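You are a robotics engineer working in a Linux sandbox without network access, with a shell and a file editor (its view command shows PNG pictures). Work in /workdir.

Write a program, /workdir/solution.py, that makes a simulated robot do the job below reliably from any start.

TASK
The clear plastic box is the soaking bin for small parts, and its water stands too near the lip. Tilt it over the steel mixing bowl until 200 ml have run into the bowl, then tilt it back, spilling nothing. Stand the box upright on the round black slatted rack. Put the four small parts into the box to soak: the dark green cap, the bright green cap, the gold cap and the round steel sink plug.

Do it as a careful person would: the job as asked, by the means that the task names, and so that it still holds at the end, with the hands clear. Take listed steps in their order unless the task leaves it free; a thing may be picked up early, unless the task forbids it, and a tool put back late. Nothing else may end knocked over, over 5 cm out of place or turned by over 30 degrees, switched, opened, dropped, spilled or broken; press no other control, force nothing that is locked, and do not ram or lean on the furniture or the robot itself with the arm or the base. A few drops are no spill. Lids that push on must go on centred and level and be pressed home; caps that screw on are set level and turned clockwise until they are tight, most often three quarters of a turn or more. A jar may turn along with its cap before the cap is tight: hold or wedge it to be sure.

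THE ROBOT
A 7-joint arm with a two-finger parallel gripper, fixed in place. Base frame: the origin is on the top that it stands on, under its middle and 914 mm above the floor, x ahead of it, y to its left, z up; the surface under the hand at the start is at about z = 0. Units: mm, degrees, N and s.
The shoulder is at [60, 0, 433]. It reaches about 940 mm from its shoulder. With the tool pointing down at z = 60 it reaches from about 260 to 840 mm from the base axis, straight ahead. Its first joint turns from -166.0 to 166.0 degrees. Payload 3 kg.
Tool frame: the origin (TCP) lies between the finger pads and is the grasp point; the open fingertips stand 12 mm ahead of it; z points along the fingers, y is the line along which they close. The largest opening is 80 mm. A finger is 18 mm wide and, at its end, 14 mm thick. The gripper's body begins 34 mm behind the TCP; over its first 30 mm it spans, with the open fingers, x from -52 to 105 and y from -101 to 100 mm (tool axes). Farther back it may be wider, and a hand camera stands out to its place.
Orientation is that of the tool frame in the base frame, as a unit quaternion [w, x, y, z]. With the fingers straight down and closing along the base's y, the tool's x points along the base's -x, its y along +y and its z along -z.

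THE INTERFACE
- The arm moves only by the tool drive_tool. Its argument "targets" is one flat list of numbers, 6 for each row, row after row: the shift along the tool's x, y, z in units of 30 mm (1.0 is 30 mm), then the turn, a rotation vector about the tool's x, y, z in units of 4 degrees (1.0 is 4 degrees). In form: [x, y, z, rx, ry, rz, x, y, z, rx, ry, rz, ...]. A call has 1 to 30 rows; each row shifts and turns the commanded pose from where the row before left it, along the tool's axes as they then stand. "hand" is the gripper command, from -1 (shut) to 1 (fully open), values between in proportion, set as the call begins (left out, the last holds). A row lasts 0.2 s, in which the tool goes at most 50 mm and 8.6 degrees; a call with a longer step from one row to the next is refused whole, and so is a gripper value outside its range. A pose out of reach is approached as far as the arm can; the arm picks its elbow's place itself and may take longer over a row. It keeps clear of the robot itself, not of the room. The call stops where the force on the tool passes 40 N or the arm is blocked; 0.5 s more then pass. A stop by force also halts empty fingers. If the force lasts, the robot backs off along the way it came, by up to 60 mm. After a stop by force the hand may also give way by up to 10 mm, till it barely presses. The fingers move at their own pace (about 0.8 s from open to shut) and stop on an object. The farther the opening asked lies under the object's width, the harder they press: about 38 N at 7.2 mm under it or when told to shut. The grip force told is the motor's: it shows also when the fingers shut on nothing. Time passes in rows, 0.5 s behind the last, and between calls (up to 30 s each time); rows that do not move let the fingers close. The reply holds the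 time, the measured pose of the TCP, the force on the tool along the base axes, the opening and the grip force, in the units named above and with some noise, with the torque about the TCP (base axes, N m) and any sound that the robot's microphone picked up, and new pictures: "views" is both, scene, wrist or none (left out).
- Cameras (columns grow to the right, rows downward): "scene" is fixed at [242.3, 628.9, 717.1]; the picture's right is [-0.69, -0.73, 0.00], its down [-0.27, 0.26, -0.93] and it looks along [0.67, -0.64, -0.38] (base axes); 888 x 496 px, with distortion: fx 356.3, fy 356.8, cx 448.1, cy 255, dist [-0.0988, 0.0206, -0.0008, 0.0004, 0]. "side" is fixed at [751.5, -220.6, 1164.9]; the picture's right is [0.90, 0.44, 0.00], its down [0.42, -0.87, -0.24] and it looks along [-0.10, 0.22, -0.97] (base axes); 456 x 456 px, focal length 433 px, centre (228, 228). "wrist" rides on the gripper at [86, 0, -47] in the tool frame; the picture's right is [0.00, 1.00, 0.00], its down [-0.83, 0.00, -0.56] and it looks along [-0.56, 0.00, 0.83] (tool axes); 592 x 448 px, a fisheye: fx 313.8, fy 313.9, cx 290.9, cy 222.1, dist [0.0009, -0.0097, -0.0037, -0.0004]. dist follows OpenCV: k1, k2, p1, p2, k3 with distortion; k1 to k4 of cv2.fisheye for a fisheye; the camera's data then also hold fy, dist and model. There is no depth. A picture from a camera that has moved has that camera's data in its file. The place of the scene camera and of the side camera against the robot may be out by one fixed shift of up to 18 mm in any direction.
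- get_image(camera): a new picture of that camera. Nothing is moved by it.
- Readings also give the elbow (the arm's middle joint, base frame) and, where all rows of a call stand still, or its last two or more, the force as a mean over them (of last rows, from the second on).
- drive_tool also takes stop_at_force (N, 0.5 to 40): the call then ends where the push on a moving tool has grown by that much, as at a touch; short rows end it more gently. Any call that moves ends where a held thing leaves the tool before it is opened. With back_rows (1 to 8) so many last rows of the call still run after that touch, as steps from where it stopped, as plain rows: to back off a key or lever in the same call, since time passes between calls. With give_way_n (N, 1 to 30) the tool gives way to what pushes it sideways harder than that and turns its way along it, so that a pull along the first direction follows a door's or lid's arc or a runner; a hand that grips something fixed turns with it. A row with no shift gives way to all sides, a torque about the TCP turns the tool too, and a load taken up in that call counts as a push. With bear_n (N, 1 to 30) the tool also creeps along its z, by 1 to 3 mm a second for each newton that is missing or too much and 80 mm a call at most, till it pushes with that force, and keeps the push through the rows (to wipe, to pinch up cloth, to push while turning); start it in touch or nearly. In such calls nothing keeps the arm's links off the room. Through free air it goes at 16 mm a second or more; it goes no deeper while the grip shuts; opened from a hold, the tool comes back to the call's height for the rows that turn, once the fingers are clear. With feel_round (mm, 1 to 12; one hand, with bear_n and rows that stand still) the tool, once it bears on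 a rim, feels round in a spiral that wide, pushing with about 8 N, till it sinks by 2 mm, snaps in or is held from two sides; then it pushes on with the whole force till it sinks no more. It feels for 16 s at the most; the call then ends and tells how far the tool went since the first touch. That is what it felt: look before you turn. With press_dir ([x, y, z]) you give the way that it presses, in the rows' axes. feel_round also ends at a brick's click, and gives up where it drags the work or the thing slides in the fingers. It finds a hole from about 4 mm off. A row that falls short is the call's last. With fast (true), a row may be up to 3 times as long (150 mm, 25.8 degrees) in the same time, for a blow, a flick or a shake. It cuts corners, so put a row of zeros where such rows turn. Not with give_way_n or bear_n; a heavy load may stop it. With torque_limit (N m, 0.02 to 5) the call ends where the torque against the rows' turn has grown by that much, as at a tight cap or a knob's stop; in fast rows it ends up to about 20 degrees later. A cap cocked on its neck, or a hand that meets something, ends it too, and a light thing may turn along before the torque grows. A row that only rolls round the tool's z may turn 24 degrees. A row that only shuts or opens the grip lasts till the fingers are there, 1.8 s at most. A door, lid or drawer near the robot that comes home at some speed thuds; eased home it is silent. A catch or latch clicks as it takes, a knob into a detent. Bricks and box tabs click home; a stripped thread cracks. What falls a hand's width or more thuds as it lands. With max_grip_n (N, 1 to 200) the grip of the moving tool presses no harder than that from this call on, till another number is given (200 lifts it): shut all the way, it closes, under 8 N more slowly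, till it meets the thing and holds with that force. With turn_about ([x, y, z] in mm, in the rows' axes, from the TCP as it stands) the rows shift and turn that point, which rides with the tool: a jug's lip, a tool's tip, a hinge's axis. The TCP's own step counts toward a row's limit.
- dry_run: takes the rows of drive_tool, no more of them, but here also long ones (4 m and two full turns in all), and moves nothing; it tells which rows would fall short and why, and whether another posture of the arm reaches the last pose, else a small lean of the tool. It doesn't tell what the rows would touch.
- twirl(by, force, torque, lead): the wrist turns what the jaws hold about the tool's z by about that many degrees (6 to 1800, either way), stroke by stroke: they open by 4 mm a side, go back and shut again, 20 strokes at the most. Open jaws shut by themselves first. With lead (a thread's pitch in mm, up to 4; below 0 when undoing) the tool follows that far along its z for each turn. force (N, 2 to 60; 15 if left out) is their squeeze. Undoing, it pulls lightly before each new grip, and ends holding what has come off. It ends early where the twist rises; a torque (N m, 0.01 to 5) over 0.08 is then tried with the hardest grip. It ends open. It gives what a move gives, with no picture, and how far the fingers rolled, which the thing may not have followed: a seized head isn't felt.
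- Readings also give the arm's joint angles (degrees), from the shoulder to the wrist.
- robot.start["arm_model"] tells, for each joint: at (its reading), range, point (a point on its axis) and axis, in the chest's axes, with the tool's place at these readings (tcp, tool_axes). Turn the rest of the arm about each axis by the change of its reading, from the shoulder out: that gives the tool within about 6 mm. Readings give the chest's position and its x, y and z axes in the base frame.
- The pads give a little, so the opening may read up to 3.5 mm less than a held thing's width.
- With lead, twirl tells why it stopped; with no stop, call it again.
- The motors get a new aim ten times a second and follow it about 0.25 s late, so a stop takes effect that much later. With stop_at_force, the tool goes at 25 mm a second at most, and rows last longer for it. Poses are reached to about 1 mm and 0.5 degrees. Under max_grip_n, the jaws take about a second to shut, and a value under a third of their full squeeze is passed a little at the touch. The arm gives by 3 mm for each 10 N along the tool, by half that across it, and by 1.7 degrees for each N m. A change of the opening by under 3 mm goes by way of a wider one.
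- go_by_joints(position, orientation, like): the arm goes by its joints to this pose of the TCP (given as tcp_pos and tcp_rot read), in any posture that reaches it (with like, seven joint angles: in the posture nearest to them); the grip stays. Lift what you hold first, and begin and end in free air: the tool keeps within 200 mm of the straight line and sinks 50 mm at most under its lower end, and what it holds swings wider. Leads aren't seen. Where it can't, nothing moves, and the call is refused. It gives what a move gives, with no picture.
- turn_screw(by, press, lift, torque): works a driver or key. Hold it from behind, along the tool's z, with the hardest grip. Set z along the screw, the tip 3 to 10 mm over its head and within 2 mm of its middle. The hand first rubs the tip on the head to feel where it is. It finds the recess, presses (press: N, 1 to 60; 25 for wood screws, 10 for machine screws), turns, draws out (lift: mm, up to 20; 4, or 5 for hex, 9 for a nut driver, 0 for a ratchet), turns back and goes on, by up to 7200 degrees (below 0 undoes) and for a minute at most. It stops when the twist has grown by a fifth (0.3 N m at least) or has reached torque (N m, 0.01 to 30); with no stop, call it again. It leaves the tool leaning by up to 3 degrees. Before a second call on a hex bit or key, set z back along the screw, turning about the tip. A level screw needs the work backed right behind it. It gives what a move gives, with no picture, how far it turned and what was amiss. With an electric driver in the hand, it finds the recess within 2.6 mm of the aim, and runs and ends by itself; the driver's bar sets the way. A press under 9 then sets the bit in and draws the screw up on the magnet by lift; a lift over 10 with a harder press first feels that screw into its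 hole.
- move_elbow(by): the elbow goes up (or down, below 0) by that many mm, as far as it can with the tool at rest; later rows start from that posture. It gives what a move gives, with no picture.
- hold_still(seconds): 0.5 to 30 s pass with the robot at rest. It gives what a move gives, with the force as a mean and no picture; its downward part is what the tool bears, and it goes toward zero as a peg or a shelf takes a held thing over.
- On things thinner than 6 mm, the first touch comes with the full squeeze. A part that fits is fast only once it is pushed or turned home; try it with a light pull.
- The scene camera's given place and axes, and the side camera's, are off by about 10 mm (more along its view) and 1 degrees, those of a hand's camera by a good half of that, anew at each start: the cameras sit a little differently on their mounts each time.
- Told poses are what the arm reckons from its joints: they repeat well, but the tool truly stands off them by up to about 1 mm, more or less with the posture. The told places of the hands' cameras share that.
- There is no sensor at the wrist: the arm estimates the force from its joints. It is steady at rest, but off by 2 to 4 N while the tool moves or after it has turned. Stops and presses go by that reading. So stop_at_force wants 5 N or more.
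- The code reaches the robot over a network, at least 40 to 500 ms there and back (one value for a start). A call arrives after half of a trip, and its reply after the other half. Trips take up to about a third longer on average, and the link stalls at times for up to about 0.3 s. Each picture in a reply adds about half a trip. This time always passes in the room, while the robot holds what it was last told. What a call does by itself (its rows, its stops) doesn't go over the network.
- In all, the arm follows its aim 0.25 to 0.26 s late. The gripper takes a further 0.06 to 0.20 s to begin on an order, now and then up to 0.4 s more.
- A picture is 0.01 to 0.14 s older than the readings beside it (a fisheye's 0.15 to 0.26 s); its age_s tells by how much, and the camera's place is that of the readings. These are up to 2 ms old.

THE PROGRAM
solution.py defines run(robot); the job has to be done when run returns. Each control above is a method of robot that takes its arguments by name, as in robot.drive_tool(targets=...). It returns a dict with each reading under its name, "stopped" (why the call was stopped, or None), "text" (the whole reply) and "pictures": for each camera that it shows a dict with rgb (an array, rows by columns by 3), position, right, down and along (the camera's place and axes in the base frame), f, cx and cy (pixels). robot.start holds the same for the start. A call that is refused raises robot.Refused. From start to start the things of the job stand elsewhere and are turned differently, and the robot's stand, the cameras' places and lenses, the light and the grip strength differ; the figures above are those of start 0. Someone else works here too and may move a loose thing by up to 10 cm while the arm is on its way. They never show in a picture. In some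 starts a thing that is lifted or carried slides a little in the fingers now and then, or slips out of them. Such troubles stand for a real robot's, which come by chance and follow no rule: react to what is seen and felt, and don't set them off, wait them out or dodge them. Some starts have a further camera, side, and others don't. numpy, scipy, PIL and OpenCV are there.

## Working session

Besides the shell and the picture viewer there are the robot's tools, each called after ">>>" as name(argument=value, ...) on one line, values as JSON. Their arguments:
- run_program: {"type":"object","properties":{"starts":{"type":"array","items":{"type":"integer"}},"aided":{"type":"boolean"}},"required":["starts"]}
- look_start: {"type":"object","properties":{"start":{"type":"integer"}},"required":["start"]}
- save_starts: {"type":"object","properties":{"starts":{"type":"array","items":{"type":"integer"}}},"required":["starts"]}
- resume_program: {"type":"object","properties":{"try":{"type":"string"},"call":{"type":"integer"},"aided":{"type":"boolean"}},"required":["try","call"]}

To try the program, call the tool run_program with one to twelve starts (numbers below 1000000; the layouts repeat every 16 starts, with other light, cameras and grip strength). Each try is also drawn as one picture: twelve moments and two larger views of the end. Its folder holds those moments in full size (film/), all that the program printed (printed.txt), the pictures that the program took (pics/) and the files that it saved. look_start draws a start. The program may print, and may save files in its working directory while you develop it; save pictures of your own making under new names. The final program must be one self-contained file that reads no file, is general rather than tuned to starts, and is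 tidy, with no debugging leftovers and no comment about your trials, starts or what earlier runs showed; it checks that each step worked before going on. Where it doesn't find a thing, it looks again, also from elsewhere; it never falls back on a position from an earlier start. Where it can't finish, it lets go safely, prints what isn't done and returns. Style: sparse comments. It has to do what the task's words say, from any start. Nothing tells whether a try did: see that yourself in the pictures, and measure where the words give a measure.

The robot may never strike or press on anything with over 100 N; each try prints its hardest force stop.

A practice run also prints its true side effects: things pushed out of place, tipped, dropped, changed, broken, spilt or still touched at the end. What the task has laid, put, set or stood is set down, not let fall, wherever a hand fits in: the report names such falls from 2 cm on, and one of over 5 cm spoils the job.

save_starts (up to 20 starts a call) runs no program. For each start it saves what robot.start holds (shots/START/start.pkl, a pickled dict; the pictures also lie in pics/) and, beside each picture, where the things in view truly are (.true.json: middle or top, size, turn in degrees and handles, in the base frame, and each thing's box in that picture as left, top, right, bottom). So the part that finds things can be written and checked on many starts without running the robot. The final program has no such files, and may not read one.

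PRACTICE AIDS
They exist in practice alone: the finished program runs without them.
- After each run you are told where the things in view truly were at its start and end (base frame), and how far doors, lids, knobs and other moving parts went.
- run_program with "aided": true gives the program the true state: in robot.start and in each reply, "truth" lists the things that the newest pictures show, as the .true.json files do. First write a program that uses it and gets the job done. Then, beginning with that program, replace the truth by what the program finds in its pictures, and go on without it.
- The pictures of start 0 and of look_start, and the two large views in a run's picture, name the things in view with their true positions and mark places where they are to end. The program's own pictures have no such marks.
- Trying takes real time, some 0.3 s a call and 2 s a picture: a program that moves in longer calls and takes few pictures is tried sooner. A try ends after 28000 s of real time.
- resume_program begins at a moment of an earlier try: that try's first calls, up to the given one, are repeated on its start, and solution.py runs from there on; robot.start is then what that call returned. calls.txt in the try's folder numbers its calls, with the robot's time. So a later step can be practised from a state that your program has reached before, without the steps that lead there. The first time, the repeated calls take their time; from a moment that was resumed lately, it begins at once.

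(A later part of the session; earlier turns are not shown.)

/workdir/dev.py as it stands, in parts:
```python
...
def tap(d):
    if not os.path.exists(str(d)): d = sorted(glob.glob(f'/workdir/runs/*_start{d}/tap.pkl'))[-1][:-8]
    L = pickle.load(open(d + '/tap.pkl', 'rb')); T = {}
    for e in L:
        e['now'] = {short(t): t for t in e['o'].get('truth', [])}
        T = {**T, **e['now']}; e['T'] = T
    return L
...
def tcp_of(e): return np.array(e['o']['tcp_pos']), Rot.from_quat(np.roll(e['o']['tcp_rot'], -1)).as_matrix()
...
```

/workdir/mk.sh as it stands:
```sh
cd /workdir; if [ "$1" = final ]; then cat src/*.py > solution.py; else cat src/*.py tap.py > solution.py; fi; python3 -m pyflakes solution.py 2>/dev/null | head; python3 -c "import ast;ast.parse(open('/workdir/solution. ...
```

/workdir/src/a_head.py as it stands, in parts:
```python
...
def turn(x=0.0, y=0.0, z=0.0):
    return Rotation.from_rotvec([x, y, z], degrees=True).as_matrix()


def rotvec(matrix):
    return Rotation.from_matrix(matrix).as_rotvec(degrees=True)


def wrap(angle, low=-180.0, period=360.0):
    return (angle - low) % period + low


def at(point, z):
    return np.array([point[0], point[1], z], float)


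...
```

```bash
cd /workdir && cat src/c_find.py src/d_motion.py src/e_box.py
```

```text
# ---------------------------------------------------------------- finding things

def ramp(value, low, high):
    return np.clip((value - low) / (high - low), 0, 1)


def oval(length, width, squareness=2.0, n=72):
    rays = circle(n) * [length, width, 0]
    return rays / np.linalg.norm(rays[:, :2] / [length, width], squareness, axis=1, keepdims=True)


def rounded(length, width, radius, n=72):
    a = np.linspace(0, np.pi / 2, 12)
    arc = np.stack([length - radius + radius * np.cos(a), width - radius + radius * np.sin(a)], 1)
    loop = np.vstack([arc, arc[::-1] * [-1, 1], -arc, arc[::-1] * [1, -1], arc[:1]])
    way = np.append(0, np.cumsum(np.linalg.norm(np.diff(loop, axis=0), axis=1)))
    marks = np.arange(n) * way[-1] / n
    return np.stack([np.interp(marks, way, loop[:, 0]), np.interp(marks, way, loop[:, 1]), np.zeros(n)], 1)


@dataclass(frozen=True, eq=False)
class Edge:
    """A level contour, its heights on the near and the far side, and the change of tones going in across it."""
    ring: np.ndarray
    near: float
    far: float
    step: tuple
    sharp: bool = False


@dataclass(frozen=True, eq=False)
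class Kind:
    """A thing's size, its colour against the counter, its edges and the least score that they may have."""
    name: str
    radius: float
    height: float
    colour: callable
    edges: tuple
    least: float = 0.15
    round: bool = True


def cap(name, radius, height, colour, step):
    return Kind(name, radius, height, colour, (Edge(oval(radius, radius), 2.5, height - 0.5, step),))


def greyish(light, green, yellow):
    return ramp(green, 0.025, 0.06) * ramp(yellow, -0.06, -0.11) * ramp(green, 0.26, 0.2)


def pale(light, green, yellow):
    return greyish(light, green, yellow) * ramp(light, -0.55, -0.3)


DARK_CAP = cap("dark green cap", 11.8, 16,
               lambda l, g, y: ramp(g, 0.1, 0.2) * ramp(g, 0.55, 0.42) * ramp(y, -0.28, -0.18), (0, 5, 0))
BRIGHT_CAP = cap("bright green cap", 15.2, 17, lambda l, g, y: ramp(g, 0.25, 0.4), (0, 3, 0))
GOLD_CAP = cap("gold cap", 15.4, 20, lambda l, g, y: ramp(y, 0.12, 0.3) * ramp(g, -0.3, -0.2), (0, 0, 3))
PLUG = Kind("sink plug", 33.1, 27, pale, (Edge(oval(33.1, 33.1), 3, 2.5, (-1, 14, -8), sharp=True),
                                          Edge(oval(27.7, 27.7), 6, 6, (5, 6, -5), sharp=True)), 0.22)
PARTS = (DARK_CAP, BRIGHT_CAP, GOLD_CAP, PLUG)
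RACK = Kind("rack", 89.7, 18, lambda l, g, y: ramp(l, -0.25, -0.55) * ramp(y, 0.1, 0.02),
            (Edge(oval(89.7, 89.7), 11.5, 16, (-1.5, 3, -3)),), 0.35)
BOWL = Kind("mixing bowl", 129.8, 124, greyish, (Edge(oval(129.8, 129.8), 124, 123, (0, 7, -7)),), 0.4)
FULL_BOX = Kind("box", 81, 61, lambda l, g, y: pale(l, g, y) * ramp(g, 0.02, 0.11) * ramp(l, 0.5, 0.25),
                (Edge(oval(71.8, 37.7, 4), 35.1, 35.1, (-1.5, 12, -6)),), 0.55, round=False)
RACKED_BOX = Kind("box on the rack", 81, 61, lambda l, g, y: ramp(g, 0.085, 0.125) * ramp(l, 0.5, 0.25),
                  (Edge(oval(68.6, 36, 4), 16, 16, (0, 12, -6)), Edge(rounded(81, 45, 24), 59, 59, (1.5, 10, -6))),
                  0.38, round=False)

# How the parts show against the water; of the plug only the knob stands out.
WET = {DARK_CAP: cap("wet cap", 11.8, 16, lambda l, g, y: ramp(g, 0.15, 0.2) * ramp(g, 0.5, 0.4), (0, 10, 5)),
       BRIGHT_CAP: BRIGHT_CAP,
       GOLD_CAP: GOLD_CAP,
       PLUG: Kind("knob", 10, 27, lambda l, g, y: ramp(g, 0.125, 0.075) * ramp(y, 0.12, 0.02),
                  (Edge(oval(10, 10), 18, 25, (-1, -15, 10)),))}


@dataclass
class Sighting:
    place: np.ndarray
    yaw: float = 0.0
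    score: float = 0.0

    def pose(self):
        return self.place, turn(z=self.yaw)


def candidates(kind, views, centre, half, count=4):
    """Places where the colour fills the outline and stops at it, best first."""
    edge = kind.edges[0]
    length, width = edge.ring[:, :2].max(0)
    step = max(width / 9, 2.0)
    border = float(np.clip(width / 2, 10, 25))
    points = grid(centre, half + length + 2 * border, step, centre[2] + (edge.near + edge.far) / 2)
    maps = []
    for view in views:
        colour, clear = view.sample(points, blur(kind.colour(*np.moveaxis(view.tones, -1, 0)), 1.0))
        distance = np.linalg.norm(points - view.told_place, axis=2)
        weight = (clear * (view.told_place[2] > 0.5 * distance) * 400 / np.maximum(distance, 250)).astype(np.float32)
        maps.append((colour * weight, weight))
    colour, weight = np.sum(maps, axis=0)
    yaws = [0] if kind.round else range(0, 180, 10)
    scores = []
    for yaw in yaws:
        inner, outer, far = (stamp(edge.ring * [1 + g / length, 1 + g / width, 1] @ turn(z=yaw).T,
                                   length + 2 * border, step) for g in (0, border / 3, border * 4 / 3))
        inside, ring = (cv2.filter2D(colour, -1, k / k.sum()) / (cv2.filter2D(weight, -1, k / k.sum()) + 0.03)
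                        for k in (inner, far - outer))
        seen = cv2.filter2D((weight > 0).astype(np.float32), -1, inner / inner.sum())
        scores.append((inside - ring) * ramp(seen, 0.2, 0.6))
    best = np.max(scores, axis=0) * (np.abs(points[..., :2] - centre[:2]).max(2) <= half)
    peaks = np.argwhere((best == ndimage.maximum_filter(best, int(1.5 * length / step))) & (best > 0.15))
    found = [Sighting(at(points[i, j], centre[2]), yaws[int(np.argmax([s[i, j] for s in scores]))], best[i, j])
             for i, j in peaks]
    return sorted(found, key=lambda s: -s.score)[:count]


def stamp(outline, half, step):
    n = int(half / step) + 1
    image = np.zeros((2 * n + 1,) * 2, np.float32)
    return cv2.fillConvexPoly(image, np.round(16 * (outline[:, :2] / step + n)).astype(np.int32), 1, shift=4)


def tangents(loops):
    return np.roll(loops, -1, -2) - np.roll(loops, 1, -2)


def edge_strength(view, loops, step, gap, sharp=False):
    """For loops that run anticlockwise from above: the edge's strength summed where in sight, and that share."""
    pixels = view.project(loops)
    along = tangents(pixels)
    outward = along[..., ::-1] * [-1, 1] / (np.linalg.norm(along, axis=-1, keepdims=True) + 1e-9)
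    image = (view.crisp if sharp else view.soft) @ np.float32(step)
    (inside, clear), (outside, also_clear) = (view.read(pixels + g * outward, image) for g in (-gap, gap))
    clear &= also_clear
    return (np.tanh(inside - outside) * clear).mean(-1), clear.mean(-1)


def edge_score(kind, views, poses, gap):
    """How well the kind's edges show at poses given as rows of x, y, z and yaw."""
    total = np.zeros((2, len(poses)))
    spin = Rotation.from_euler("z", poses[:, 3:], degrees=True).as_matrix().transpose(0, 2, 1)
    for edge, view in itertools.product(kind.edges, views):
        loops = edge.ring @ spin + poses[:, None, :3]
        along, sight = tangents(loops), view.told_place - loops
        loops[..., 2] += np.where(along[..., 0] * sight[..., 1] < along[..., 1] * sight[..., 0], edge.near, edge.far)
        total += edge_strength(view, loops, edge.step, gap, edge.sharp)
    return total[0] / np.maximum(total[1], len(kind.edges) * (0.1 if kind is BOWL else 0.35))


def search(score, start, spans):
    """The best of ever finer grids round the start, and its score."""
    for ticks, shrink, gap in (11, 1, 3.0), (7, 0.3, 2.0), (5, 0.08, 1.5), (5, 0.025, 1.5):
        steps = [np.linspace(-span, span, ticks) * shrink if span else [0] for span in spans]
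        trials = start + np.array(list(itertools.product(*steps)))
        scores = score(trials, gap)
        start = trials[np.argmax(scores)]
    return start, scores.max()


def refine(kind, views, guess):
    views = [view for view in views if view.sample(guess.place + kind.edges[0].ring[None])[1].mean() > 0.05]
    span = min(0.7 * kind.radius, 20)
    pose, score = search(lambda poses, gap: edge_score(kind, views, poses, gap),
                         np.append(guess.place, guess.yaw), (span, span, 0, 0 if kind.round else 18))
    return Sighting(pose[:3], pose[3], score)


def sightings(kind, views, centre, half):
    """Candidates whose edges bear them out, best first."""
    found = []
    for guess in candidates(kind, views, centre, half):
        refined = refine(kind, views, guess)
        score = refined.score * guess.score
        # The shaded side of the bright cap looks like the dark cap.
        rivals = sightings(BRIGHT_CAP, views, refined.place, 8) if kind is DARK_CAP else []
        if refined.score >= kind.least and all(rival.score < 0.4 * score for rival in rivals):
            found.append(Sighting(refined.place, refined.yaw, score))
    return sorted(found, key=lambda s: -s.score)

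# ---------------------------------------------------------------- moving

SHOULDER = np.array([60.0, 0.0, 433.0])
DOWN = np.diag([-1.0, 1.0, -1.0])
YAW_RANGE = (-110.0, 200.0)     # of the hand against its bearing
SPAN = 712.0                    # from shoulder to wrist
FARTHEST = 830.0                # from shoulder to a thing on the counter
FOLDED = (172.0, -29.0)         # elbow and wrist


class NotDone(Exception):
    pass


class Slipped(NotDone):
    pass


def bearing(point):
    return np.degrees(np.arctan2(point[1], point[0] - SHOULDER[0]))


def apart(first, second):
    return np.hypot(first[0] - second[0], first[1] - second[1])


def polar(azimuth, radius, z):
    return at(SHOULDER, z) + turn(z=azimuth)[:, 0] * radius


def pointing(yaw, lean=0.0):
    return turn(z=yaw) @ turn(y=-lean) @ DOWN


def coordinates(place, axes):
    """Bearing, radius, height, yaw against the bearing and the two angles of lean."""
    azimuth = bearing(place)
    local = turn(z=-azimuth) @ axes @ DOWN
    lean = np.cross([0, 0, 1], local[:, 2])
    lean *= np.degrees(np.arccos(min(local[2, 2], 1.0))) / max(np.linalg.norm(lean), 1e-9)
    yaw = wrap(rotvec(turn(*-lean) @ local)[2], np.mean(YAW_RANGE) - 180)
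    return np.array([azimuth, apart(place, SHOULDER), place[2], yaw, lean[0], lean[1]])


def pose_at(azimuth, radius, z, yaw, lean_x, lean_y):
    return polar(azimuth, radius, z), turn(z=azimuth) @ turn(lean_x, lean_y) @ pointing(yaw)


def wrist_span(place, axes):
    hub = (place - SHOULDER) @ axes - [0, 0, 207]
    return np.hypot(np.hypot(hub[0], hub[1]) - 88, hub[2])


def corner(side, other, opposite):
    return np.degrees(np.arccos((side**2 + other**2 - opposite**2) / (2 * side * other)))


def posture(place, axes):
    """Rough joint angles with the elbow on top."""
    outward = turn(z=bearing(place))[:, 0]
    lean = np.arctan2(-axes[:, 2] @ outward, -axes[2, 2])
    ahead = apart(place, SHOULDER) + 207 * np.sin(lean) - 88 * np.cos(lean)
    above = place[2] - SHOULDER[2] + 207 * np.cos(lean) + 88 * np.sin(lean)
    upper, fore, span = 326.6, 392.8, np.clip(np.hypot(ahead, above), 70, 719)
    shoulder = np.degrees(np.arctan2(ahead, above)) - corner(upper, span, fore) - 14.6
    elbow = 206.8 - corner(upper, fore, span)
    wrist = 180 - shoulder - elbow + np.degrees(lean)
    return np.array([bearing(place), shoulder, 0, elbow, 0, wrist, -coordinates(place, axes)[3]])


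def cramp(place, axes):
    """Degrees by which the elbow or the wrist would fold too far."""
    joints = posture(place, axes)
    return max(joints[3] - FOLDED[0], FOLDED[1] - joints[5])


def stretch(place, axes):
    return wrist_span(place, axes) - SPAN


def within_reach(place, axes):
    """The pose, leant about the TCP by as little as the arm needs."""
    for excess, lean in ((cramp, 40), (stretch, -40)):
        if excess(place, axes) > 0:
            most = turn(z=bearing(place))[:, 1] * lean
            if excess(place, turn(*most) @ axes) < 0:
                most *= brentq(lambda share: excess(place, turn(*share * most) @ axes), 0, 1, xtol=1e-3)
            return place, turn(*most) @ axes
    return place, axes


def paced(path, speed, spin):
    """Poses along path(0..1), in pieces that fit a call and start and end softly. Speeds are per row."""
    marks = np.linspace(0, 1, 61)
    poses = [path(mark) for mark in marks]
    steps = [max(np.linalg.norm(b[0] - a[0]) / speed, np.linalg.norm(rotvec(a[1].T @ b[1])) / spin, 1e-6)
             for a, b in zip(poses, poses[1:])]
    way = np.append(0, np.cumsum(steps))
    count = int(way[-1] // 24) + 1
    rows = np.arange(1, int(np.ceil(way[-1] / count)) + 4)
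    pace = np.cumsum(np.minimum(np.minimum(rows, rows[::-1]), 4))
    return [[path(mark) for mark in np.interp((piece + pace / pace[-1]) * way[-1] / count, way, marks)]
            for piece in range(count)]


class Arm:
    def __init__(self, robot):
        self.robot = robot
        self.read(robot.start)

    def read(self, reply):
        self.place = np.array(reply["tcp_pos"], float)
        self.axes = Rotation.from_quat(np.roll(reply["tcp_rot"], -1)).as_matrix()
        self.opening = reply["grip_width"]
        self.stopped = reply["stopped"]

    def rows(self, poses):
        poses = [(self.place, self.axes), *poses]
        return [float(value) for (place, axes), (to, onto) in zip(poses, poses[1:])
                for value in (*(to - place) @ axes / 30, *rotvec(axes.T @ onto) / 4)]

    def follow(self, path, speed=40.0, spin=7.0, **options):
        """Tells whether the end of the path was reached."""
        for poses in paced(path, speed, spin):
            self.read(self.robot.drive_tool(targets=self.rows(poses), **options))
            if self.stopped or np.linalg.norm(self.place - poses[-1][0]) > 8:
                return False
        return True

    def go(self, place, axes=None, **options):
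        start = coordinates(self.place, self.axes)
        end = coordinates(*within_reach(place, self.axes if axes is None else axes))
        return self.follow(lambda t: within_reach(*pose_at(*start + t * (end - start))), **options)

    def swing(self, place, axes):
        """Goes through free air by the joints, which puts the elbow back on top."""
        place, axes = within_reach(place, axes)
        try:
            self.read(self.robot.go_by_joints(position=place.tolist(), like=posture(place, axes).tolist(),
                                              orientation=np.roll(Rotation.from_matrix(axes).as_quat(), 1).tolist()))
        except self.robot.Refused:
            return self.go(place, axes)
        return not self.stopped

    def feel(self, place, axes=None, force=8.0, speed=5.0, **options):
        return self.go(place, axes, speed=speed, stop_at_force=force, **options)

    def rise(self, z, **options):
        return self.place[2] > z - 5 or self.go(at(self.place, z), **options)

    def grip(self, opening):
        self.read(self.robot.drive_tool(targets=[0.0] * 30, hand=float(np.clip(opening / 40 - 1, -1, 1))))

    def wait(self, seconds):
        self.read(self.robot.hold_still(seconds=seconds))

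    def picture(self):
        self.read(reply := self.robot.drive_tool(targets=[0.0] * 6, views="wrist"))
        return reply["pictures"]["wrist"]


# ---------------------------------------------------------------- keeping clear

def clearance(place, axes, opening, obstacles):
    """Room round the hand, and round its way in along its fingers."""
    points = (obstacles - place) @ axes
    x, y, z = points[:, 0], np.abs(points[:, 1]), points[:, 2]
    body = np.max([np.abs(x) - 52, y - 101, z + 34], axis=0)
    camera = np.max([np.abs(x - 55) - 50, y - 45, z + 34], axis=0)
    fingers = np.max([np.abs(x) - 9, y - opening / 2 - np.interp(z, [-22, -4], [26, 15]), z - 12], axis=0)
    lowest = place[2] + min(axes[2] @ [u, v, -34] for u in (-52, 105) for v in (-101, 101))
    return min(body.min(), camera.min(), fingers.min(), lowest)


def ease_of(place, axes, opening, obstacles, enough=25.0):
    """How well a pose suits the arm; below zero it is a squeeze."""
    _, _, _, yaw, *lean = coordinates(place, axes)
    overdrawn = max(YAW_RANGE[0] - yaw, yaw - YAW_RANGE[1], cramp(place, axes), stretch(place, axes), 0)
    room = min(clearance(place, axes, opening, obstacles), enough)
    return room - 3 * overdrawn - 0.4 * np.linalg.norm(lean) - 0.01 * abs(yaw - 30)


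STAND = np.vstack([np.linspace([155, -195, z], [155, 195, z], 27) for z in (75, 102)]
                  + [90 * circle(24) + at(SHOULDER, z) for z in (150, 210)])

# ---------------------------------------------------------------- the box and its water

FLOOR = 4.0
RIM_HEIGHT = 59.0
FULL = 35.1                     # the water's level at first
LIP = np.array([-78.0, 0.0, RIM_HEIGHT])


def inner_half_sizes(z):
    return np.interp(z, [FLOOR, 16, FULL, 61], [66, 68.6, 71.8, 74.2]), 37.7 + 0.088 * (z - FULL)


def waterline(level, n=72):
    return oval(*inner_half_sizes(level), 4, n) + [0, 0, level]


def water_below(x, z, tilt=0.0):
    """Millilitres that the box holds below a level surface through this point of its long section."""
    xs, zs = np.meshgrid(np.arange(-74.9, 75, 0.2), np.arange(FLOOR + 0.1, 61, 0.2))
    length, width = inner_half_sizes(zs)
    breadth = 2 * width * np.maximum(1 - (xs / length) ** 4, 0) ** 0.25
    height = (xs - x) * np.sin(np.radians(tilt)) + (zs - z) * np.cos(np.radians(tilt))
    return (breadth * ramp(height, 0.1, -0.1)).sum() * 0.04 / 1000


def poured_at(level):
    return water_below(0, FULL) - water_below(0, level)


def tilt_for(millilitres):
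    return brentq(lambda tilt: water_below(0, FULL) - water_below(-74.2, 60.5, tilt) - millilitres, 10, 80, xtol=0.05)


def level_in(view, place, axes):
    """The water's level in the box at this pose, or None if it does not show."""
    levels = np.arange(FLOOR + 3, FULL + 5, 0.2)
    loops = place + np.array([waterline(level, 144) for level in levels]) @ axes.T
    strength, share = edge_strength(view, loops, (0, 15, -3), 2.0)
    scores = strength / np.maximum(share, 0.2)
    return levels[np.argmax(scores)] + 0.6 if scores.max() > 0.2 else None


def in_box(point, box):
    return (np.abs((point - box[0]) @ box[1])[:2] < inner_half_sizes(RIM_HEIGHT)).all()


RIM = rounded(81, 45, 24, 144) + [0, 0, RIM_HEIGHT]
MOUTH = waterline(RIM_HEIGHT, 144) * [1, 0.97, 1]
SHELL = np.vstack([RIM[::2], waterline(30, 36) * [1.04, 1.08, 1], waterline(0, 36) * [1.08, 1.08, 1]])
```

```bash
cd /workdir && sh mk.sh; cat tap.py; cat ana.py; cat caps.py; ls runs | tail -5
```

```text
# development tap
import inspect, pickle, time, traceback
LOG = []
class Tap:
    def __init__(s, robot):
        s.r = robot; s.start = robot.start; s.Refused = robot.Refused; s.n = 0; s.job = None
        s.note('start', {}, robot.start)
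    def note(s, name, kw, o):
        tag = [f.function for f in inspect.stack(0)][2:]
        tag = '/'.join(t for t in tag[:tag.index('run') if 'run' in tag else 0][::-1] if t not in ('call', 'picture', 'follow', 'view', 'attempt', '<lambda>', '<genexpr>', '<listcomp>'))
        d = {k: v for k, v in o.items() if k != 'pictures'}
        if 'wrist' in (o.get('pictures') or {}):
            p = dict(o['pictures']['wrist']); p['png'] = cv2.imencode('.png', p.pop('rgb'))[1].tobytes(); d['wrist'] = p
        j = s.job
        st = {} if j is None else dict(mount=j.mount.copy(), neutral=j.neutral, held=j.held and j.held.name, hold=(-PINCH[0] @ PINCH[1], PINCH[1].T) if j.held is FULL_BOX else None, box=j.seen[RACKED_BOX].pose() if RACKED_BOX in j.seen else None, seen={k.name: (v.place, v.yaw, v.score) for k, v in j.seen.items()})
        LOG.append(dict(n=s.n, name=name, tag=tag, kw={k: (v if k != 'targets' else len(v) // 6) for k, v in kw.items()}, o=d, state=st, cpu=time.process_time()))
    def __getattr__(s, name):
        def call(**kw):
            o = getattr(s.r, name)(**kw); s.n += 1; s.note(name, kw, o); return o
        return call
_init = Job.__init__
def _tapped(self, robot):
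    _init(self, robot); robot.job = self
Job.__init__ = _tapped
_run = run
def run(robot):
    try:
        _run(Tap(robot))
    except Exception:
        traceback.print_exc(); print(traceback.format_exc()[-900:])
    finally:
        pickle.dump(LOG, open('tap.pkl', 'wb'))
from dev import *
PN=('dark','bright','gold','plug')
def inbox(T,k):
    b=T['box']; return (np.array(T[k]['centre'])-at(b['centre'],18))
def ana(d,verbose=True):
    L=tap(d); print('==',str(d)[-14:],'calls',len(L))
    prev={}; held=None; rels=[]
    for i,e in enumerate(L):
        o=e['o']
        if 'tcp_pos' not in o: continue
        p,R=tcp_of(e); msgs=[]
        if o['stopped'] and not('stand_box/feel' in e['tag'] and 63<p[2]<66.5): msgs.append('STOP z=%.0f '%p[2]+o['stopped'][15:45])
        for l in o['text'].split('\n'):
            if any(w in l for w in ('short by','sound','microphone','heard','thud')): msgs.append(l[:110])
        for k,t in e['now'].items():
            if k not in PN+('box','rack','bowl'): continue
            if k in PN and 'put_in/let_go' in e['tag'] and not verbose: prev.pop(k,0); continue
            c=np.array(t['centre']); r=(c-p)@R
            if k in prev:
                c0,r0,t0,g0,n0=prev[k]
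                dw=np.linalg.norm(c-c0); dr=np.linalg.norm(r-r0)
                grip=o['gripper_force']>10 and np.linalg.norm(r)<60 and e['state'].get('held')
                if dw>2.5 and (dr>2.6 or not grip): msgs.append('%s %s %s->%s tilt %s%s'%(k,'SLID %s'%(r-r0).round() if grip and g0 else 'moved',c0.astype(int).tolist(),c.astype(int).tolist(),t['tilt'],'' if n0==e['n']-1 else ' since %d'%n0))
            prev[k]=(c,r,t,o['gripper_force']>10 and np.linalg.norm(r)<60 and e['state'].get('held'),e['n'])
        if e['tag'].endswith('put_in/let_go/grip'): rels.append(round(p[2]-18))
        if msgs: print(' ',e['n'],e['tag'][-20:],'; '.join(msgs))
    T=L[-1]['T']; st=L[-1]['state']
    if st['box'] is not None:
        B=st['box'][1]; y=rotvec(B)[2]; ty=y+wrap(T['box']['yaw']-y,-90,180); B=turn(z=ty)
        print('  z',rels,'box-rack',(np.array(T['box']['centre'])-T['rack']['centre'])[:2],'err',(st['box'][0]-at(T['box']['centre'],18)).round(),round(y-ty),[((inbox(T,k)@B).round().astype(int).tolist(),T[k]['tilt']) for k in PN])
if __name__=='__main__':
    for d in sys.argv[2:]: ana(d,sys.argv[1]=='v')
from dev import *
for d in sys.argv[1:]:
    L=tap(d); st=L[-1]['state']; B=st['box'][1]; y=rotvec(B)[2]; T=L[-1]['T']; B=turn(z=y+wrap(T['box']['yaw']-y,-90,180))
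    rel=[i for i,e in enumerate(L) if e['tag'].endswith('put_in/let_go/grip')]
    f=lambda e,k:'%d,%d,%d/%d'%(*((np.array(e['T'][k]['centre'])-at(e['T']['box']['centre'],18))@B).round(),e['T'][k]['tilt'])
    print(d[-3:],'dark',f(L[rel[0]-1],'dark'),f(L[rel[0]],'dark'),f(L[rel[0]+1],'dark'),'w',L[rel[0]-1]['o']['grip_width'],L[rel[0]]['o']['grip_width'],'| bright',f(L[rel[1]-1],'bright'),f(L[rel[1]+1],'bright'),f(L[rel[1]+1],'dark'),'| gold',f(L[rel[2]-1],'gold'),f(L[rel[2]+1],'gold'))
030_start215
030_start217
030_start218
030_start219
030_start220
```

>>> run_program(starts=[224,225,226,231,233,234], aided=true)

```text
start 224: the program ran to its end; ended at 325 s after 134 calls; force stops 0; side effects: none; picture: runs/031_start224/film.png
truly, at the start (base frame, mm): food box middle [666.0, -204.0, 30.0], turned 171.0 degrees; steel mixing bowl middle [967.0, -53.0, 63.0], turned -94.0 degrees; trivet middle [360.0, -136.0, 9.0], turned 15.0 degrees; green bottle cap middle [720.0, 0.0, 8.0], turned 180.0 degrees; plug middle [614.0, -22.0, 14.0], turned 32.0 degrees; lid middle [500.0, 10.0, 10.0], turned 180.0 degrees; lid middle [400.0, 20.0, 9.0], turned 180.0 degrees; kataifi pastry strip middle [520.0, -592.0, 126.0]; white enamel bowl middle [125.0, -265.0, 39.0], turned 180.0 degrees; kataifi pastry strip middle [521.0, -589.0, 114.0]
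truly, at the end (base frame, mm): food box middle [358.0, -134.0, 48.0], turned -159.0 degrees; steel mixing bowl middle [967.0, -53.0, 63.0], turned -94.0 degrees; trivet middle [360.0, -136.0, 9.0], turned 15.0 degrees; green bottle cap middle [307.0, -158.0, 30.0], turned 98.0 degrees; plug middle [388.0, -123.0, 39.0], turned -65.0 degrees; lid middle [337.0, -124.0, 32.0], turned -161.0 degrees; lid middle [346.0, -158.0, 31.0], turned -178.0 degrees; white enamel bowl middle [125.0, -265.0, 39.0], turned 180.0 degrees

start 225: the program ran to its end; ended at 373 s after 145 calls; force stops 0; side effects: none; picture: runs/031_start225/film.png
truly, at the start (base frame, mm): food box middle [488.0, 259.0, 30.0], turned -49.0 degrees; steel mixing bowl middle [735.0, 576.0, 63.0], turned -128.0 degrees; trivet middle [341.0, 119.0, 9.0], turned -145.0 degrees; green bottle cap middle [474.0, 474.0, 8.0], turned -135.0 degrees; plug middle [544.0, 422.0, 14.0], turned -153.0 degrees; lid middle [311.0, 325.0, 10.0], turned -135.0 degrees; lid middle [233.0, 262.0, 9.0], turned -135.0 degrees
truly, at the end (base frame, mm): food box middle [335.0, 118.0, 48.0], turned -155.0 degrees; steel mixing bowl middle [735.0, 576.0, 63.0], turned -128.0 degrees; trivet middle [341.0, 119.0, 9.0], turned -145.0 degrees; green bottle cap middle [283.0, 95.0, 30.0], turned -131.0 degrees; plug middle [359.0, 129.0, 46.0], turned -100.0 degrees; lid middle [312.0, 126.0, 32.0], turned -105.0 degrees; lid middle [325.0, 97.0, 31.0], turned 136.0 degrees; white enamel bowl middle [240.0, -134.0, 39.0], turned -135.0 degrees; butcher block board middle [711.0, -18.0, 19.0], turned -135.0 degrees

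start 226: the program ran to its end; ended at 368 s after 134 calls; force stops 0; side effects: none; picture: runs/031_start226/film.png
truly, at the start (base frame, mm): food box middle [537.0, 324.0, 30.0], turned 20.0 degrees; steel mixing bowl middle [665.0, 644.0, 63.0], turned -14.0 degrees; trivet middle [320.0, 160.0, 9.0], turned 39.0 degrees; green bottle cap middle [509.0, 509.0, 8.0], turned -135.0 degrees; plug middle [304.0, 453.0, 14.0], turned 46.0 degrees; lid middle [346.0, 361.0, 10.0], turned -135.0 degrees; lid middle [269.0, 297.0, 9.0], turned -135.0 degrees; kataifi pastry strip middle [787.0, -51.0, 126.0]; kataifi pastry strip middle [785.0, -48.0, 114.0]; kataifi pastry strip middle [819.0, -18.0, 128.0]; kataifi pastry strip middle [823.0, -27.0, 117.0]; kataifi pastry strip middle [857.0, 6.0, 126.0]; clear plastic bag middle [822.0, -25.0, 88.0]; kataifi pastry strip middle [856.0, 6.0, 114.0]; kataifi pastry bundle middle [820.0, -21.0, 74.0]; butcher block board middle [746.0, 18.0, 19.0], turned -135.0 degrees
truly, at the end (base frame, mm): food box middle [313.0, 151.0, 48.0], turned 48.0 degrees; steel mixing bowl middle [665.0, 644.0, 63.0], turned -14.0 degrees; trivet middle [320.0, 160.0, 9.0], turned 39.0 degrees; green bottle cap middle [272.0, 112.0, 30.0], turned -41.0 degrees; plug middle [331.0, 170.0, 46.0], turned 103.0 degrees; lid middle [289.0, 150.0, 32.0], turned 55.0 degrees; lid middle [313.0, 124.0, 31.0], turned 55.0 degrees; white enamel bowl middle [276.0, -99.0, 39.0], turned -135.0 degrees

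start 231: the program ran to its end; ended at 368 s after 137 calls; force stops 0; side effects: none; picture: runs/031_start231/film.png
truly, at the start (base frame, mm): food box middle [742.0, -203.0, 30.0], turned -180.0 degrees; steel mixing bowl middle [970.0, -100.0, 63.0], turned 180.0 degrees; trivet middle [266.0, -52.0, 9.0], turned -13.0 degrees; green bottle cap middle [770.0, 0.0, 8.0], turned 180.0 degrees; plug middle [606.0, 91.0, 14.0], turned -80.0 degrees; lid middle [550.0, 10.0, 10.0], turned 180.0 degrees; lid middle [450.0, 20.0, 9.0], turned 180.0 degrees
truly, at the end (base frame, mm): food box middle [282.0, -52.0, 48.0], turned 76.0 degrees; steel mixing bowl middle [970.0, -100.0, 63.0], turned 180.0 degrees; trivet middle [266.0, -52.0, 9.0], turned -13.0 degrees; green bottle cap middle [292.0, 3.0, 30.0], turned 10.0 degrees; plug middle [276.0, -78.0, 44.0], turned 47.0 degrees; lid middle [304.0, -34.0, 32.0], turned 133.0 degrees; lid middle [269.0, -31.0, 31.0], turned 179.0 degrees; white enamel bowl middle [175.0, -265.0, 39.0], turned 180.0 degrees; lemon middle [-10.0, -240.0, 29.0], turned -150.0 degrees; peeled shrimp middle [125.0, -448.0, 13.0]

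start 233: the program ran to its end; ended at 480 s after 161 calls; force stops 0; side effects: none; picture: runs/031_start233/film.png
truly, at the start (base frame, mm): food box middle [573.0, -130.0, 30.0], turned -10.0 degrees; steel mixing bowl middle [947.0, 4.0, 63.0], turned 154.0 degrees; trivet middle [266.0, -29.0, 9.0], turned 178.0 degrees; green bottle cap middle [720.0, 0.0, 8.0], turned 180.0 degrees; plug middle [700.0, 96.0, 14.0], turned -171.0 degrees; lid middle [500.0, 10.0, 10.0], turned 180.0 degrees; lid middle [400.0, 20.0, 9.0], turned 180.0 degrees
truly, at the end (base frame, mm): food box middle [281.0, -27.0, 48.0], turned -83.0 degrees; steel mixing bowl middle [947.0, 4.0, 63.0], turned 154.0 degrees; trivet middle [266.0, -29.0, 9.0], turned 178.0 degrees; green bottle cap middle [280.0, 19.0, 30.0], turned 0.0 degrees; plug middle [696.0, 94.0, 14.0], turned -172.0 degrees; lid middle [296.0, -8.0, 32.0], turned 158.0 degrees; lid middle [262.0, -1.0, 38.0], turned -176.0 degrees; white enamel bowl middle [125.0, -265.0, 39.0], turned 180.0 degrees
Not done: soaking the sink plug, as the sink plug would not go into the box.

start 234: the program ran to its end; ended at 330 s after 136 calls; force stops 0; side effects: none; picture: runs/031_start234/film.png
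truly, at the start (base frame, mm): food box middle [498.0, 315.0, 30.0], turned -137.0 degrees; steel mixing bowl middle [638.0, 617.0, 63.0], turned -47.0 degrees; trivet middle [308.0, 126.0, 9.0], turned -53.0 degrees; green bottle cap middle [474.0, 474.0, 8.0], turned -135.0 degrees; plug middle [305.0, 444.0, 14.0], turned -121.0 degrees; lid middle [311.0, 325.0, 10.0], turned -135.0 degrees; lid middle [233.0, 262.0, 9.0], turned -135.0 degrees
truly, at the end (base frame, mm): food box middle [302.0, 127.0, 48.0], turned 178.0 degrees; steel mixing bowl middle [638.0, 617.0, 63.0], turned -47.0 degrees; trivet middle [308.0, 126.0, 9.0], turned -53.0 degrees; green bottle cap middle [245.0, 133.0, 30.0], turned -91.0 degrees; plug middle [328.0, 124.0, 46.0], turned -126.0 degrees; lid middle [285.0, 145.0, 32.0], turned -130.0 degrees; lid middle [281.0, 111.0, 31.0], turned 62.0 degrees; white enamel bowl middle [240.0, -134.0, 39.0], turned -135.0 degrees
```

```bash
cd /workdir && python3 ana.py q runs/031_*; python3 caps.py runs/031_start22* runs/031_start231 runs/031_start234 runs/031_start233
```

```text
== s/031_start224 calls 135
  87 soak/put_in/feel/go STOP z=50 18: the force on the tool chan
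  88 soak/put_in/feel/go dark SLID [ 6. 12.  0.] [336, -144, 30]->[324, -147, 30] tilt 0
  89 k/put_in/let_go/grip box moved [360, -135, 48]->[363, -134, 48] tilt 0
  108 soak/put_in/feel/go dark SLID [-9. 14.  0.] [324, -146, 30]->[313, -155, 30] tilt 0
  z [29, 32, 30, 30] box-rack [-2.  2.] err [3. 0. 0.] -1 [([-56, -4, 12], 0), ([-20, -18, 13], 0), ([-16, 17, 14], 0), ([32, 0, 21], 0)]
== s/031_start225 calls 146
  87 soak/put_in/feel/go STOP z=50 17: the force on the tool chan
  88 soak/put_in/feel/go dark SLID [ -8. -11.  -0.] [315, 110, 30]->[301, 108, 30] tilt 0
  108 soak/put_in/feel/go dark SLID [  8. -10.   0.] [301, 108, 30]->[286, 98, 30] tilt 0
  109 k/put_in/let_go/grip box moved [338, 119, 48]->[335, 118, 48] tilt 0
  122 soak/pick/move/go STOP z=151 9: the held thing left the too
  138 soak/put_in/feel/go STOP z=63 15: the force on the tool chan
  z [30, 32, 30, 45] box-rack [-6. -1.] err [-1.  1.  0.] 0 [([-57, 1, 12], 0), ([-18, -15, 13], 0), ([-17, 17, 14], 0), ([26, 0, 28], 19)]
== s/031_start226 calls 135
  63 in/meet/travel/swing dark SLID [0. 0. 3.] [493, 488, 160]->[302, 143, 158] tilt 13
  67 soak/put_in/feel/go STOP z=50 18: the force on the tool chan
  87 soak/put_in/feel/go STOP z=50 18: the force on the tool chan
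  88 soak/put_in/feel/go dark SLID [ -8. -12.   0.] [303, 139, 30]->[291, 133, 30] tilt 0
  108 soak/put_in/feel/go box SLID [  4. -25.  -1.] [319, 157, 48]->[317, 155, 48] tilt 0; dark SLID [ 5. -4. -1.] [290, 134, 30]->[274, 116, 30] tilt 1
  109 k/put_in/let_go/grip box moved [317, 155, 48]->[314, 152, 48] tilt 0
  127 soak/put_in/feel/go STOP z=63 16: the force on the tool chan
  z [32, 32, 30, 45] box-rack [-7. -9.] err [ 1. -1.  0.] 0 [([-56, 4, 12], 0), ([-20, -18, 13], 0), ([-17, 17, 14], 0), ([26, -1, 28], 19)]
== s/031_start231 calls 138
  91 soak/put_in/feel/go dark SLID [ 5. 13. -1.] [288, -31, 30]->[292, -21, 30] tilt 0
  111 soak/put_in/feel/go dark SLID [ 9. -7.  0.] [295, -20, 30]->[295, 1, 30] tilt 0
  130 soak/put_in/feel/go STOP z=61 15: the force on the tool chan
  z [32, 42, 30, 44] box-rack [16.  0.] err [0. 0. 0.] 1 [([-56, -4, 12], 0), ([-17, -18, 13], 0), ([-23, 17, 14], 0), ([27, 0, 26], 17)]
== s/031_start233 calls 162
  52 _rack/travel/move/go box SLID [ 2. -1. -1.] [357, -84, 197]->[282, -31, 165] tilt 8
  53 er_over_rack/move/go box SLID [-4. -1.  1.] [282, -31, 165]->[283, -35, 84] tilt 1
  74 in/meet/travel/swing dark SLID [-1. -2. -1.] [719, 1, 164]->[284, -5, 165] tilt 23
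  118 soak/put_in/feel/go STOP z=52 18: the force on the tool chan
  119 soak/put_in/feel/go dark SLID [ 4. -9.  0.] [284, -2, 30]->[282, 17, 30] tilt 0; bright SLID [  4. -16.   1.] [265, -14, 39]->[264, -2, 38] tilt 36
  138 soak/put_in/feel/go STOP z=94 8: the force on the tool chang
  144 soak/put_in/feel/go STOP z=92 9: the force on the tool chang
  150 soak/put_in/feel/go STOP z=90 9: the force on the tool chang
  154 give_back/feel/go STOP z=27 23: the force on the tool chan
  155 ive_back/let_go/grip plug moved [698, 94, 18]->[696, 94, 14] tilt 0
  z [36, 45, 34] box-rack [15.  2.] err [2. 1. 0.] 0 [([-46, 5, 12], 0), ([-28, -16, 20], 35), ([-17, 17, 14], 0), ([-70, 427, -4], 0)]
== s/031_start234 calls 137
  89 soak/put_in/feel/go STOP z=50 18: the force on the tool chan
  90 soak/put_in/feel/go dark SLID [ -9. -12.  -0.] [282, 128, 30]->[269, 134, 30] tilt 0
  110 soak/put_in/feel/go dark SLID [  7. -11.   1.] [266, 135, 30]->[249, 134, 30] tilt 0
  111 k/put_in/let_go/grip box moved [306, 127, 48]->[302, 127, 48] tilt 0
  129 soak/put_in/feel/go STOP z=65 14: the force on the tool chan
  z [29, 32, 30, 46] box-rack [-6.  1.] err [-0.  0.  0.] 0 [([-57, 4, 12], 0), ([-20, -17, 13], 0), ([-18, 17, 14], 0), ([26, -2, 28], 19)]
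224 dark -26,0,17/0 -26,0,12/0 -26,0,12/0 w 23.9 28.9 | bright -18,-18,20/0 -20,-17,13/0 -41,3,12/0 | gold -17,17,18/0 -17,17,14/0
225 dark -25,3,19/0 -26,2,12/0 -26,2,12/0 w 23.9 28.9 | bright -19,-14,20/0 -19,-14,13/0 -39,6,12/0 | gold -17,19,19/0 -12,17,14/0
226 dark -25,1,14/11 -26,-1,12/0 -26,-1,12/0 w 23.8 28.6 | bright -19,-17,20/0 -16,-16,13/0 -36,6,12/0 | gold -15,17,18/0 -13,16,14/0
231 dark -27,1,21/5 -25,0,12/0 -25,0,12/0 w 24.1 29.2 | bright -18,-18,31/12 -14,-18,13/0 -36,4,12/0 | gold -17,16,18/0 -17,16,14/0
234 dark -25,1,18/0 -24,0,12/0 -24,0,12/0 w 23.8 28.8 | bright -18,-16,20/10 -18,-16,13/0 -41,7,12/0 | gold -16,18,18/0 -14,17,14/0
233 dark -26,5,25/9 -26,3,12/0 -26,3,12/0 w 24.1 29.1 | bright -16,-17,34/13 -16,-16,21/37 -26,3,12/0 | gold -18,16,22/1 -17,16,14/0
```

```bash
cd /workdir && cat dev.py; python3 - <<'E'
from dev import *
L=tap('runs/031_start233')
for e in L[126:153]:
    o=e['o']
    if 'tcp_pos' not in o: continue
    p,R=tcp_of(e); T=e['T']; st=e['state']
    B=st['box'][1]; y=rotvec(B)[2]; B=turn(z=y+wrap(T['box']['yaw']-y,-90,180))
    c=at(T['box']['centre'],18)
    print(e['n'],e['tag'][-25:],((p-c)@B).round(1),(R[:,2]@B).round(2),(R[:,0]@B).round(2),'plug',((np.array(T['plug']['centre'])-c)@B).round(1),T['plug']['tilt'],'now' if 'plug' in e['now'] else '', o['wrist_force'],o['grip_width'], np.round(o.get('joint_angles',o.get('joints',[0])),0))
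E
```

```text
import os; os.environ["OMP_NUM_THREADS"]="1"; os.environ["OPENBLAS_NUM_THREADS"]="1"
import glob, pickle, os, sys, time
import numpy as np
for f in sorted(glob.glob('/workdir/src/*.py')):
    exec(compile(open(f).read(), f, 'exec'))
def load(d):
    log = pickle.load(open(d + '/log.pkl', 'rb'))
    mount = np.zeros(6)
    if os.path.exists(d + '/mount.npy'): mount[:] = np.load(d + '/mount.npy')
    V = {}; T = {}
    for tag, o in log:
        V.setdefault(tag, []).append(View(o['pictures']['wrist'], o['grip_width'], mount))
        for t in o.get('truth', []):
            n = t['name']
            if n == 'lid': n = 'gold' if t['size'][2] > 19 else 'bright'
            n = {'food box': 'box', 'steel mixing bowl': 'bowl', 'trivet': 'rack', 'green bottle cap': 'dark'}.get(n, n)
            T[n] = t
    return V, T, mount
DIRS = sorted(glob.glob('/workdir/runs/00[56]_start*'), key=lambda d: int(d.split('start')[1]))
def u8(a): return np.clip(a, 0, 255).astype(np.uint8)
def tile(ims, cols, out, rgb=True):
    ims = [u8(i if i.ndim == 3 else np.dstack([i] * 3)) for i in ims]
    h = max(i.shape[0] for i in ims); w = max(i.shape[1] for i in ims)
    M = np.zeros(((len(ims) + cols - 1) // cols * h, cols * w, 3), np.uint8)
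    for k, i in enumerate(ims): M[k // cols * h:k // cols * h + i.shape[0], k % cols * w:k % cols * w + i.shape[1]] = i
    cv2.imwrite(out, M[:, :, ::-1])
from scipy.optimize import minimize
BOX = FULL_BOX; SOAKER = RACKED_BOX
KINDS = dict(dark=DARK_CAP, bright=BRIGHT_CAP, gold=GOLD_CAP, plug=PLUG, rack=RACK, bowl=BOWL, box=BOX)
np.set_printoptions(precision=2, suppress=True, linewidth=200)
import json
def pic(f, mount, opening=3, neutral=None):
    p = json.load(open(f[:-4] + '.json')); p['rgb'] = cv2.imread(f)[:, :, ::-1].copy()
    return View(p, opening, mount, neutral)
def toolpose(v):
    R = v.told_axes @ CAMERA_AXES.T
    return v.told_place - R @ CAMERA_PLACE, R
def draw(im, px, col=(255, 0, 0), s=1):
    for u, w in px: cv2.circle(im, (int((u + .5) * s * 16 - 8), int((w + .5) * s * 16 - 8)), 14, col, -1, cv2.LINE_AA, 4)

from scipy.spatial.transform import Rotation as Rot
def short(t):
    n = t['name']
    if n == 'lid': n = 'gold' if max(t['size']) > 32.5 else 'bright'
    return {'food box': 'box', 'steel mixing bowl': 'bowl', 'trivet': 'rack', 'green bottle cap': 'dark'}.get(n, n)
def tap(d):
    if not os.path.exists(str(d)): d = sorted(glob.glob(f'/workdir/runs/*_start{d}/tap.pkl'))[-1][:-8]
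    L = pickle.load(open(d + '/tap.pkl', 'rb')); T = {}
    for e in L:
        e['now'] = {short(t): t for t in e['o'].get('truth', [])}
        T = {**T, **e['now']}; e['T'] = T
    return L
def rgb_of(e): return cv2.imdecode(np.frombuffer(e['o']['wrist']['png'], np.uint8), 1)
def view_of(e, L=None):
    st = (L[-1] if L else e)['state']
    return View(dict(e['o']['wrist'], rgb=rgb_of(e)), e['o']['grip_width'], st.get('mount', np.zeros(6)), st.get('neutral'))
def tcp_of(e): return np.array(e['o']['tcp_pos']), Rot.from_quat(np.roll(e['o']['tcp_rot'], -1)).as_matrix()
def show(L, a=0, b=999, thing=None):
    for e in L[a:b]:
        o = e['o']
        if 'tcp_pos' not in o: print(e['n'], e['name'], o); continue
        c = coordinates(*tcp_of(e)); t = e['now'].get(thing)
        print(e['n'], '%.0f' % o['time'], e['tag'], ' '.join('%s=%s'%(k[:4], v if isinstance(v, str) else round(v, 2)) for k, v in e['kw'].items() if not isinstance(v,list) and k!='targets'), o['tcp_pos'], c[3:].round(), 'w', o['grip_width'], 'F', o['wrist_force'][2], (o['stopped'] or '')[15:50], (t['centre'], t['yaw'], t['tilt'], t['foot_top_z']) if t else '')
def sheet(L, ns, cols=3, scale=1, out='/workdir/v/m.png'):
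    ims = []
    for n in ns:
        im = cv2.resize(rgb_of(L[n]), None, fx=scale, fy=scale, interpolation=cv2.INTER_AREA); cv2.putText(im, str(n), (2, 14), 0, .5, (255, 255, 0)); ims.append(im)
    tile(ims, cols, out)
def plug_set(key='plug', zmax=300):
    out = []
    for d in sorted(glob.glob('/workdir/runs/0*/tap.pkl')):
        L = tap(d[:-8])
        if L[-1]['state'].get('neutral') is None: continue
        for e in L:
            t = e['now'].get(key)
            if 'wrist' in e['o'] and t and t['foot_top_z'][0] == 0 and t['tilt'] == 0 and e['o']['tcp_pos'][2] < zmax and e['o']['gripper_force'] < 10:
                out.append((d[-11:-8], e, L, t))
    return out
126 ick/close_in/travel/swing [-64.6 432.9 165.2] [ 0. -0. -1.] [ 0.01 -1.    0.  ] plug [-62.9 428.9  -4. ] 0 now [0.0, 0.8, 0.0] 36.3 [0]
127 oak/pick/close_in/feel/go [-64.8 432.5 134.2] [ 0. -0. -1.] [ 0.01 -1.    0.  ] plug [-62.9 428.9  -4. ] 0 now [1.0, -1.1, 1.2] 44.2 [0]
128 oak/pick/close_in/confirm [-64.8 432.5 134.4] [ 0. -0. -1.] [ 0.01 -1.    0.  ] plug [-62.9 428.9  -4. ] 0 now [1.0, -1.0, 0.9] 44.2 [0]
129 oak/pick/close_in/feel/go [-63.5 432.6  55.5] [-0.  0. -1.] [ 0.02 -1.   -0.  ] plug [-62.9 428.9  -4. ] 0 now [-0.6, 0.0, 0.3] 44.2 [0]
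130 oak/pick/close_in/confirm [-63.5 432.5  55.5] [-0.  0. -1.] [ 0.02 -1.   -0.  ] plug [-62.9 428.9  -4. ] 0 now [-0.4, -0.2, 0.2] 44.2 [0]
131 oak/pick/close_in/feel/go [-60.4 433.8   5. ] [-0.  0. -1.] [ 0.02 -1.   -0.  ] plug [-62.9 428.9  -4. ] 0 now [-0.4, 0.4, 0.2] 44.2 [0]
132 soak/pick/grip [-60.5 433.8   5.1] [-0.  0. -1.] [ 0.02 -1.   -0.  ] plug [-60.9 428.7  -4. ] 0 now [-0.5, 0.4, 0.5] 19.3 [0]
133 soak/pick/move/go [-60.7 433.1 154.3] [-0.  0. -1.] [ 0.02 -1.   -0.  ] plug [-61.9 428.8 145. ] 0 now [-1.1, -0.3, -1.6] 19.3 [0]
134 /put_in/meet/travel/swing [ 33.6   1.7 156.9] [-0.12 -0.3  -0.95] [ 0.02 -0.95  0.3 ] plug [ 32.7  -4.6 151. ] 19 now [0.8, 0.8, -2.1] 19.3 [0]
135 soak/put_in/meet/confirm [ 33.4   2.  156.7] [-0.12 -0.3  -0.95] [ 0.02 -0.95  0.3 ] plug [ 31.7  -4.5 151. ] 19 now [0.4, 0.7, -2.0] 19.3 [0]
136 soak/put_in/move/go [ 31.    2.2 157.4] [-0.12 -0.3  -0.95] [ 0.01 -0.95  0.3 ] plug [ 29.7  -4.2 151. ] 19 now [0.8, 0.2, -1.9] 19.3 [0]
137 soak/put_in/move/go [ 32.1   2.6 100.3] [-0.09 -0.23 -0.97] [ 0.02 -0.97  0.23] plug [30.8 -3.3 93. ] 14 now [0.4, -0.2, -1.7] 19.3 [0]
138 soak/put_in/feel/go [31.1  3.7 75.6] [-0.07 -0.17 -0.98] [ 0.01 -0.98  0.17] plug [30.  -2.2 68. ] 14 now [0.4, 0.7, -0.7] 19.3 [0]
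139 ut_in/meet/travel/rise/go [ 30.6   2.8 156.6] [-0.11 -0.29 -0.95] [ 0.02 -0.96  0.29] plug [ 29.7  -4.2 151. ] 21 now [-0.4, 0.8, -2.0] 19.3 [0]
140 /put_in/meet/travel/swing [ 30.9   3.4 157. ] [-0.12 -0.3  -0.95] [ 0.02 -0.95  0.3 ] plug [ 29.8  -3.2 151. ] 22 now [-0.8, 1.6, -1.6] 19.3 [0]
141 soak/put_in/meet/confirm [ 30.9   3.2 157. ] [-0.12 -0.3  -0.95] [ 0.02 -0.95  0.3 ] plug [ 29.8  -3.2 151. ] 22 now [-0.5, 1.7, -1.6] 19.3 [0]
142 soak/put_in/move/go [ 30.9   2.6 156.6] [-0.13 -0.3  -0.94] [ 0.01 -0.95  0.31] plug [ 29.7  -4.2 151. ] 22 now [0.4, 1.2, -1.7] 19.3 [0]
143 soak/put_in/move/go [ 31.2   1.5 100.1] [-0.09 -0.24 -0.97] [ 0.01 -0.97  0.24] plug [29.6 -5.2 93. ] 18 now [0.0, 1.2, -0.1] 19.3 [0]
144 soak/put_in/feel/go [31.5  4.1 73.5] [-0.07 -0.17 -0.98] [ 0.02 -0.99  0.17] plug [31.  -1.8 66. ] 15 now [0.0, 0.4, -0.9] 19.3 [0]
145 ut_in/meet/travel/rise/go [ 30.9   3.6 157. ] [-0.11 -0.3  -0.95] [ 0.02 -0.95  0.3 ] plug [ 29.8  -3.7 151. ] 23 now [-1.0, 0.1, -1.7] 19.3 [0]
146 /put_in/meet/travel/swing [ 31.    4.7 156.8] [-0.11 -0.31 -0.95] [ 0.03 -0.95  0.3 ] plug [ 29.9  -2.7 151. ] 24 now [-1.5, 0.0, -0.9] 19.3 [0]
147 soak/put_in/meet/confirm [ 31.    4.6 156.8] [-0.11 -0.31 -0.95] [ 0.03 -0.95  0.3 ] plug [ 29.9  -2.7 151. ] 24 now [-1.6, 0.0, -0.9] 19.3 [0]
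148 soak/put_in/move/go [ 32.    2.2 157.1] [-0.13 -0.32 -0.94] [ 0.02 -0.95  0.32] plug [ 30.6  -4.8 151. ] 25 now [-0.8, -0.6, -1.2] 19.3 [0]
149 soak/put_in/move/go [31.1  2.8 99.9] [-0.1  -0.24 -0.96] [ 0.01 -0.97  0.24] plug [29.8 -3.7 93. ] 20 now [0.8, 0.2, -2.5] 19.3 [0]
150 soak/put_in/feel/go [31.1  3.3 72.4] [-0.06 -0.17 -0.98] [ 0.01 -0.98  0.17] plug [29.8 -3.7 65. ] 18 now [-0.8, 0.1, 1.7] 19.3 [0]
151 give_back/travel/rise/go [ 31.7   1.7 157.1] [-0.12 -0.3  -0.95] [ 0.02 -0.95  0.3 ] plug [ 30.5  -5.8 152. ] 27 now [-0.8, -0.9, 0.2] 19.3 [0]
152 give_back/travel/swing [-69.1 436.2 154.6] [ 0.  0. -1.] [ 0.03 -1.   -0.  ] plug [-70.1 429.8 146. ] 8 now [-1.6, -2.6, 1.0] 19.3 [0]
```

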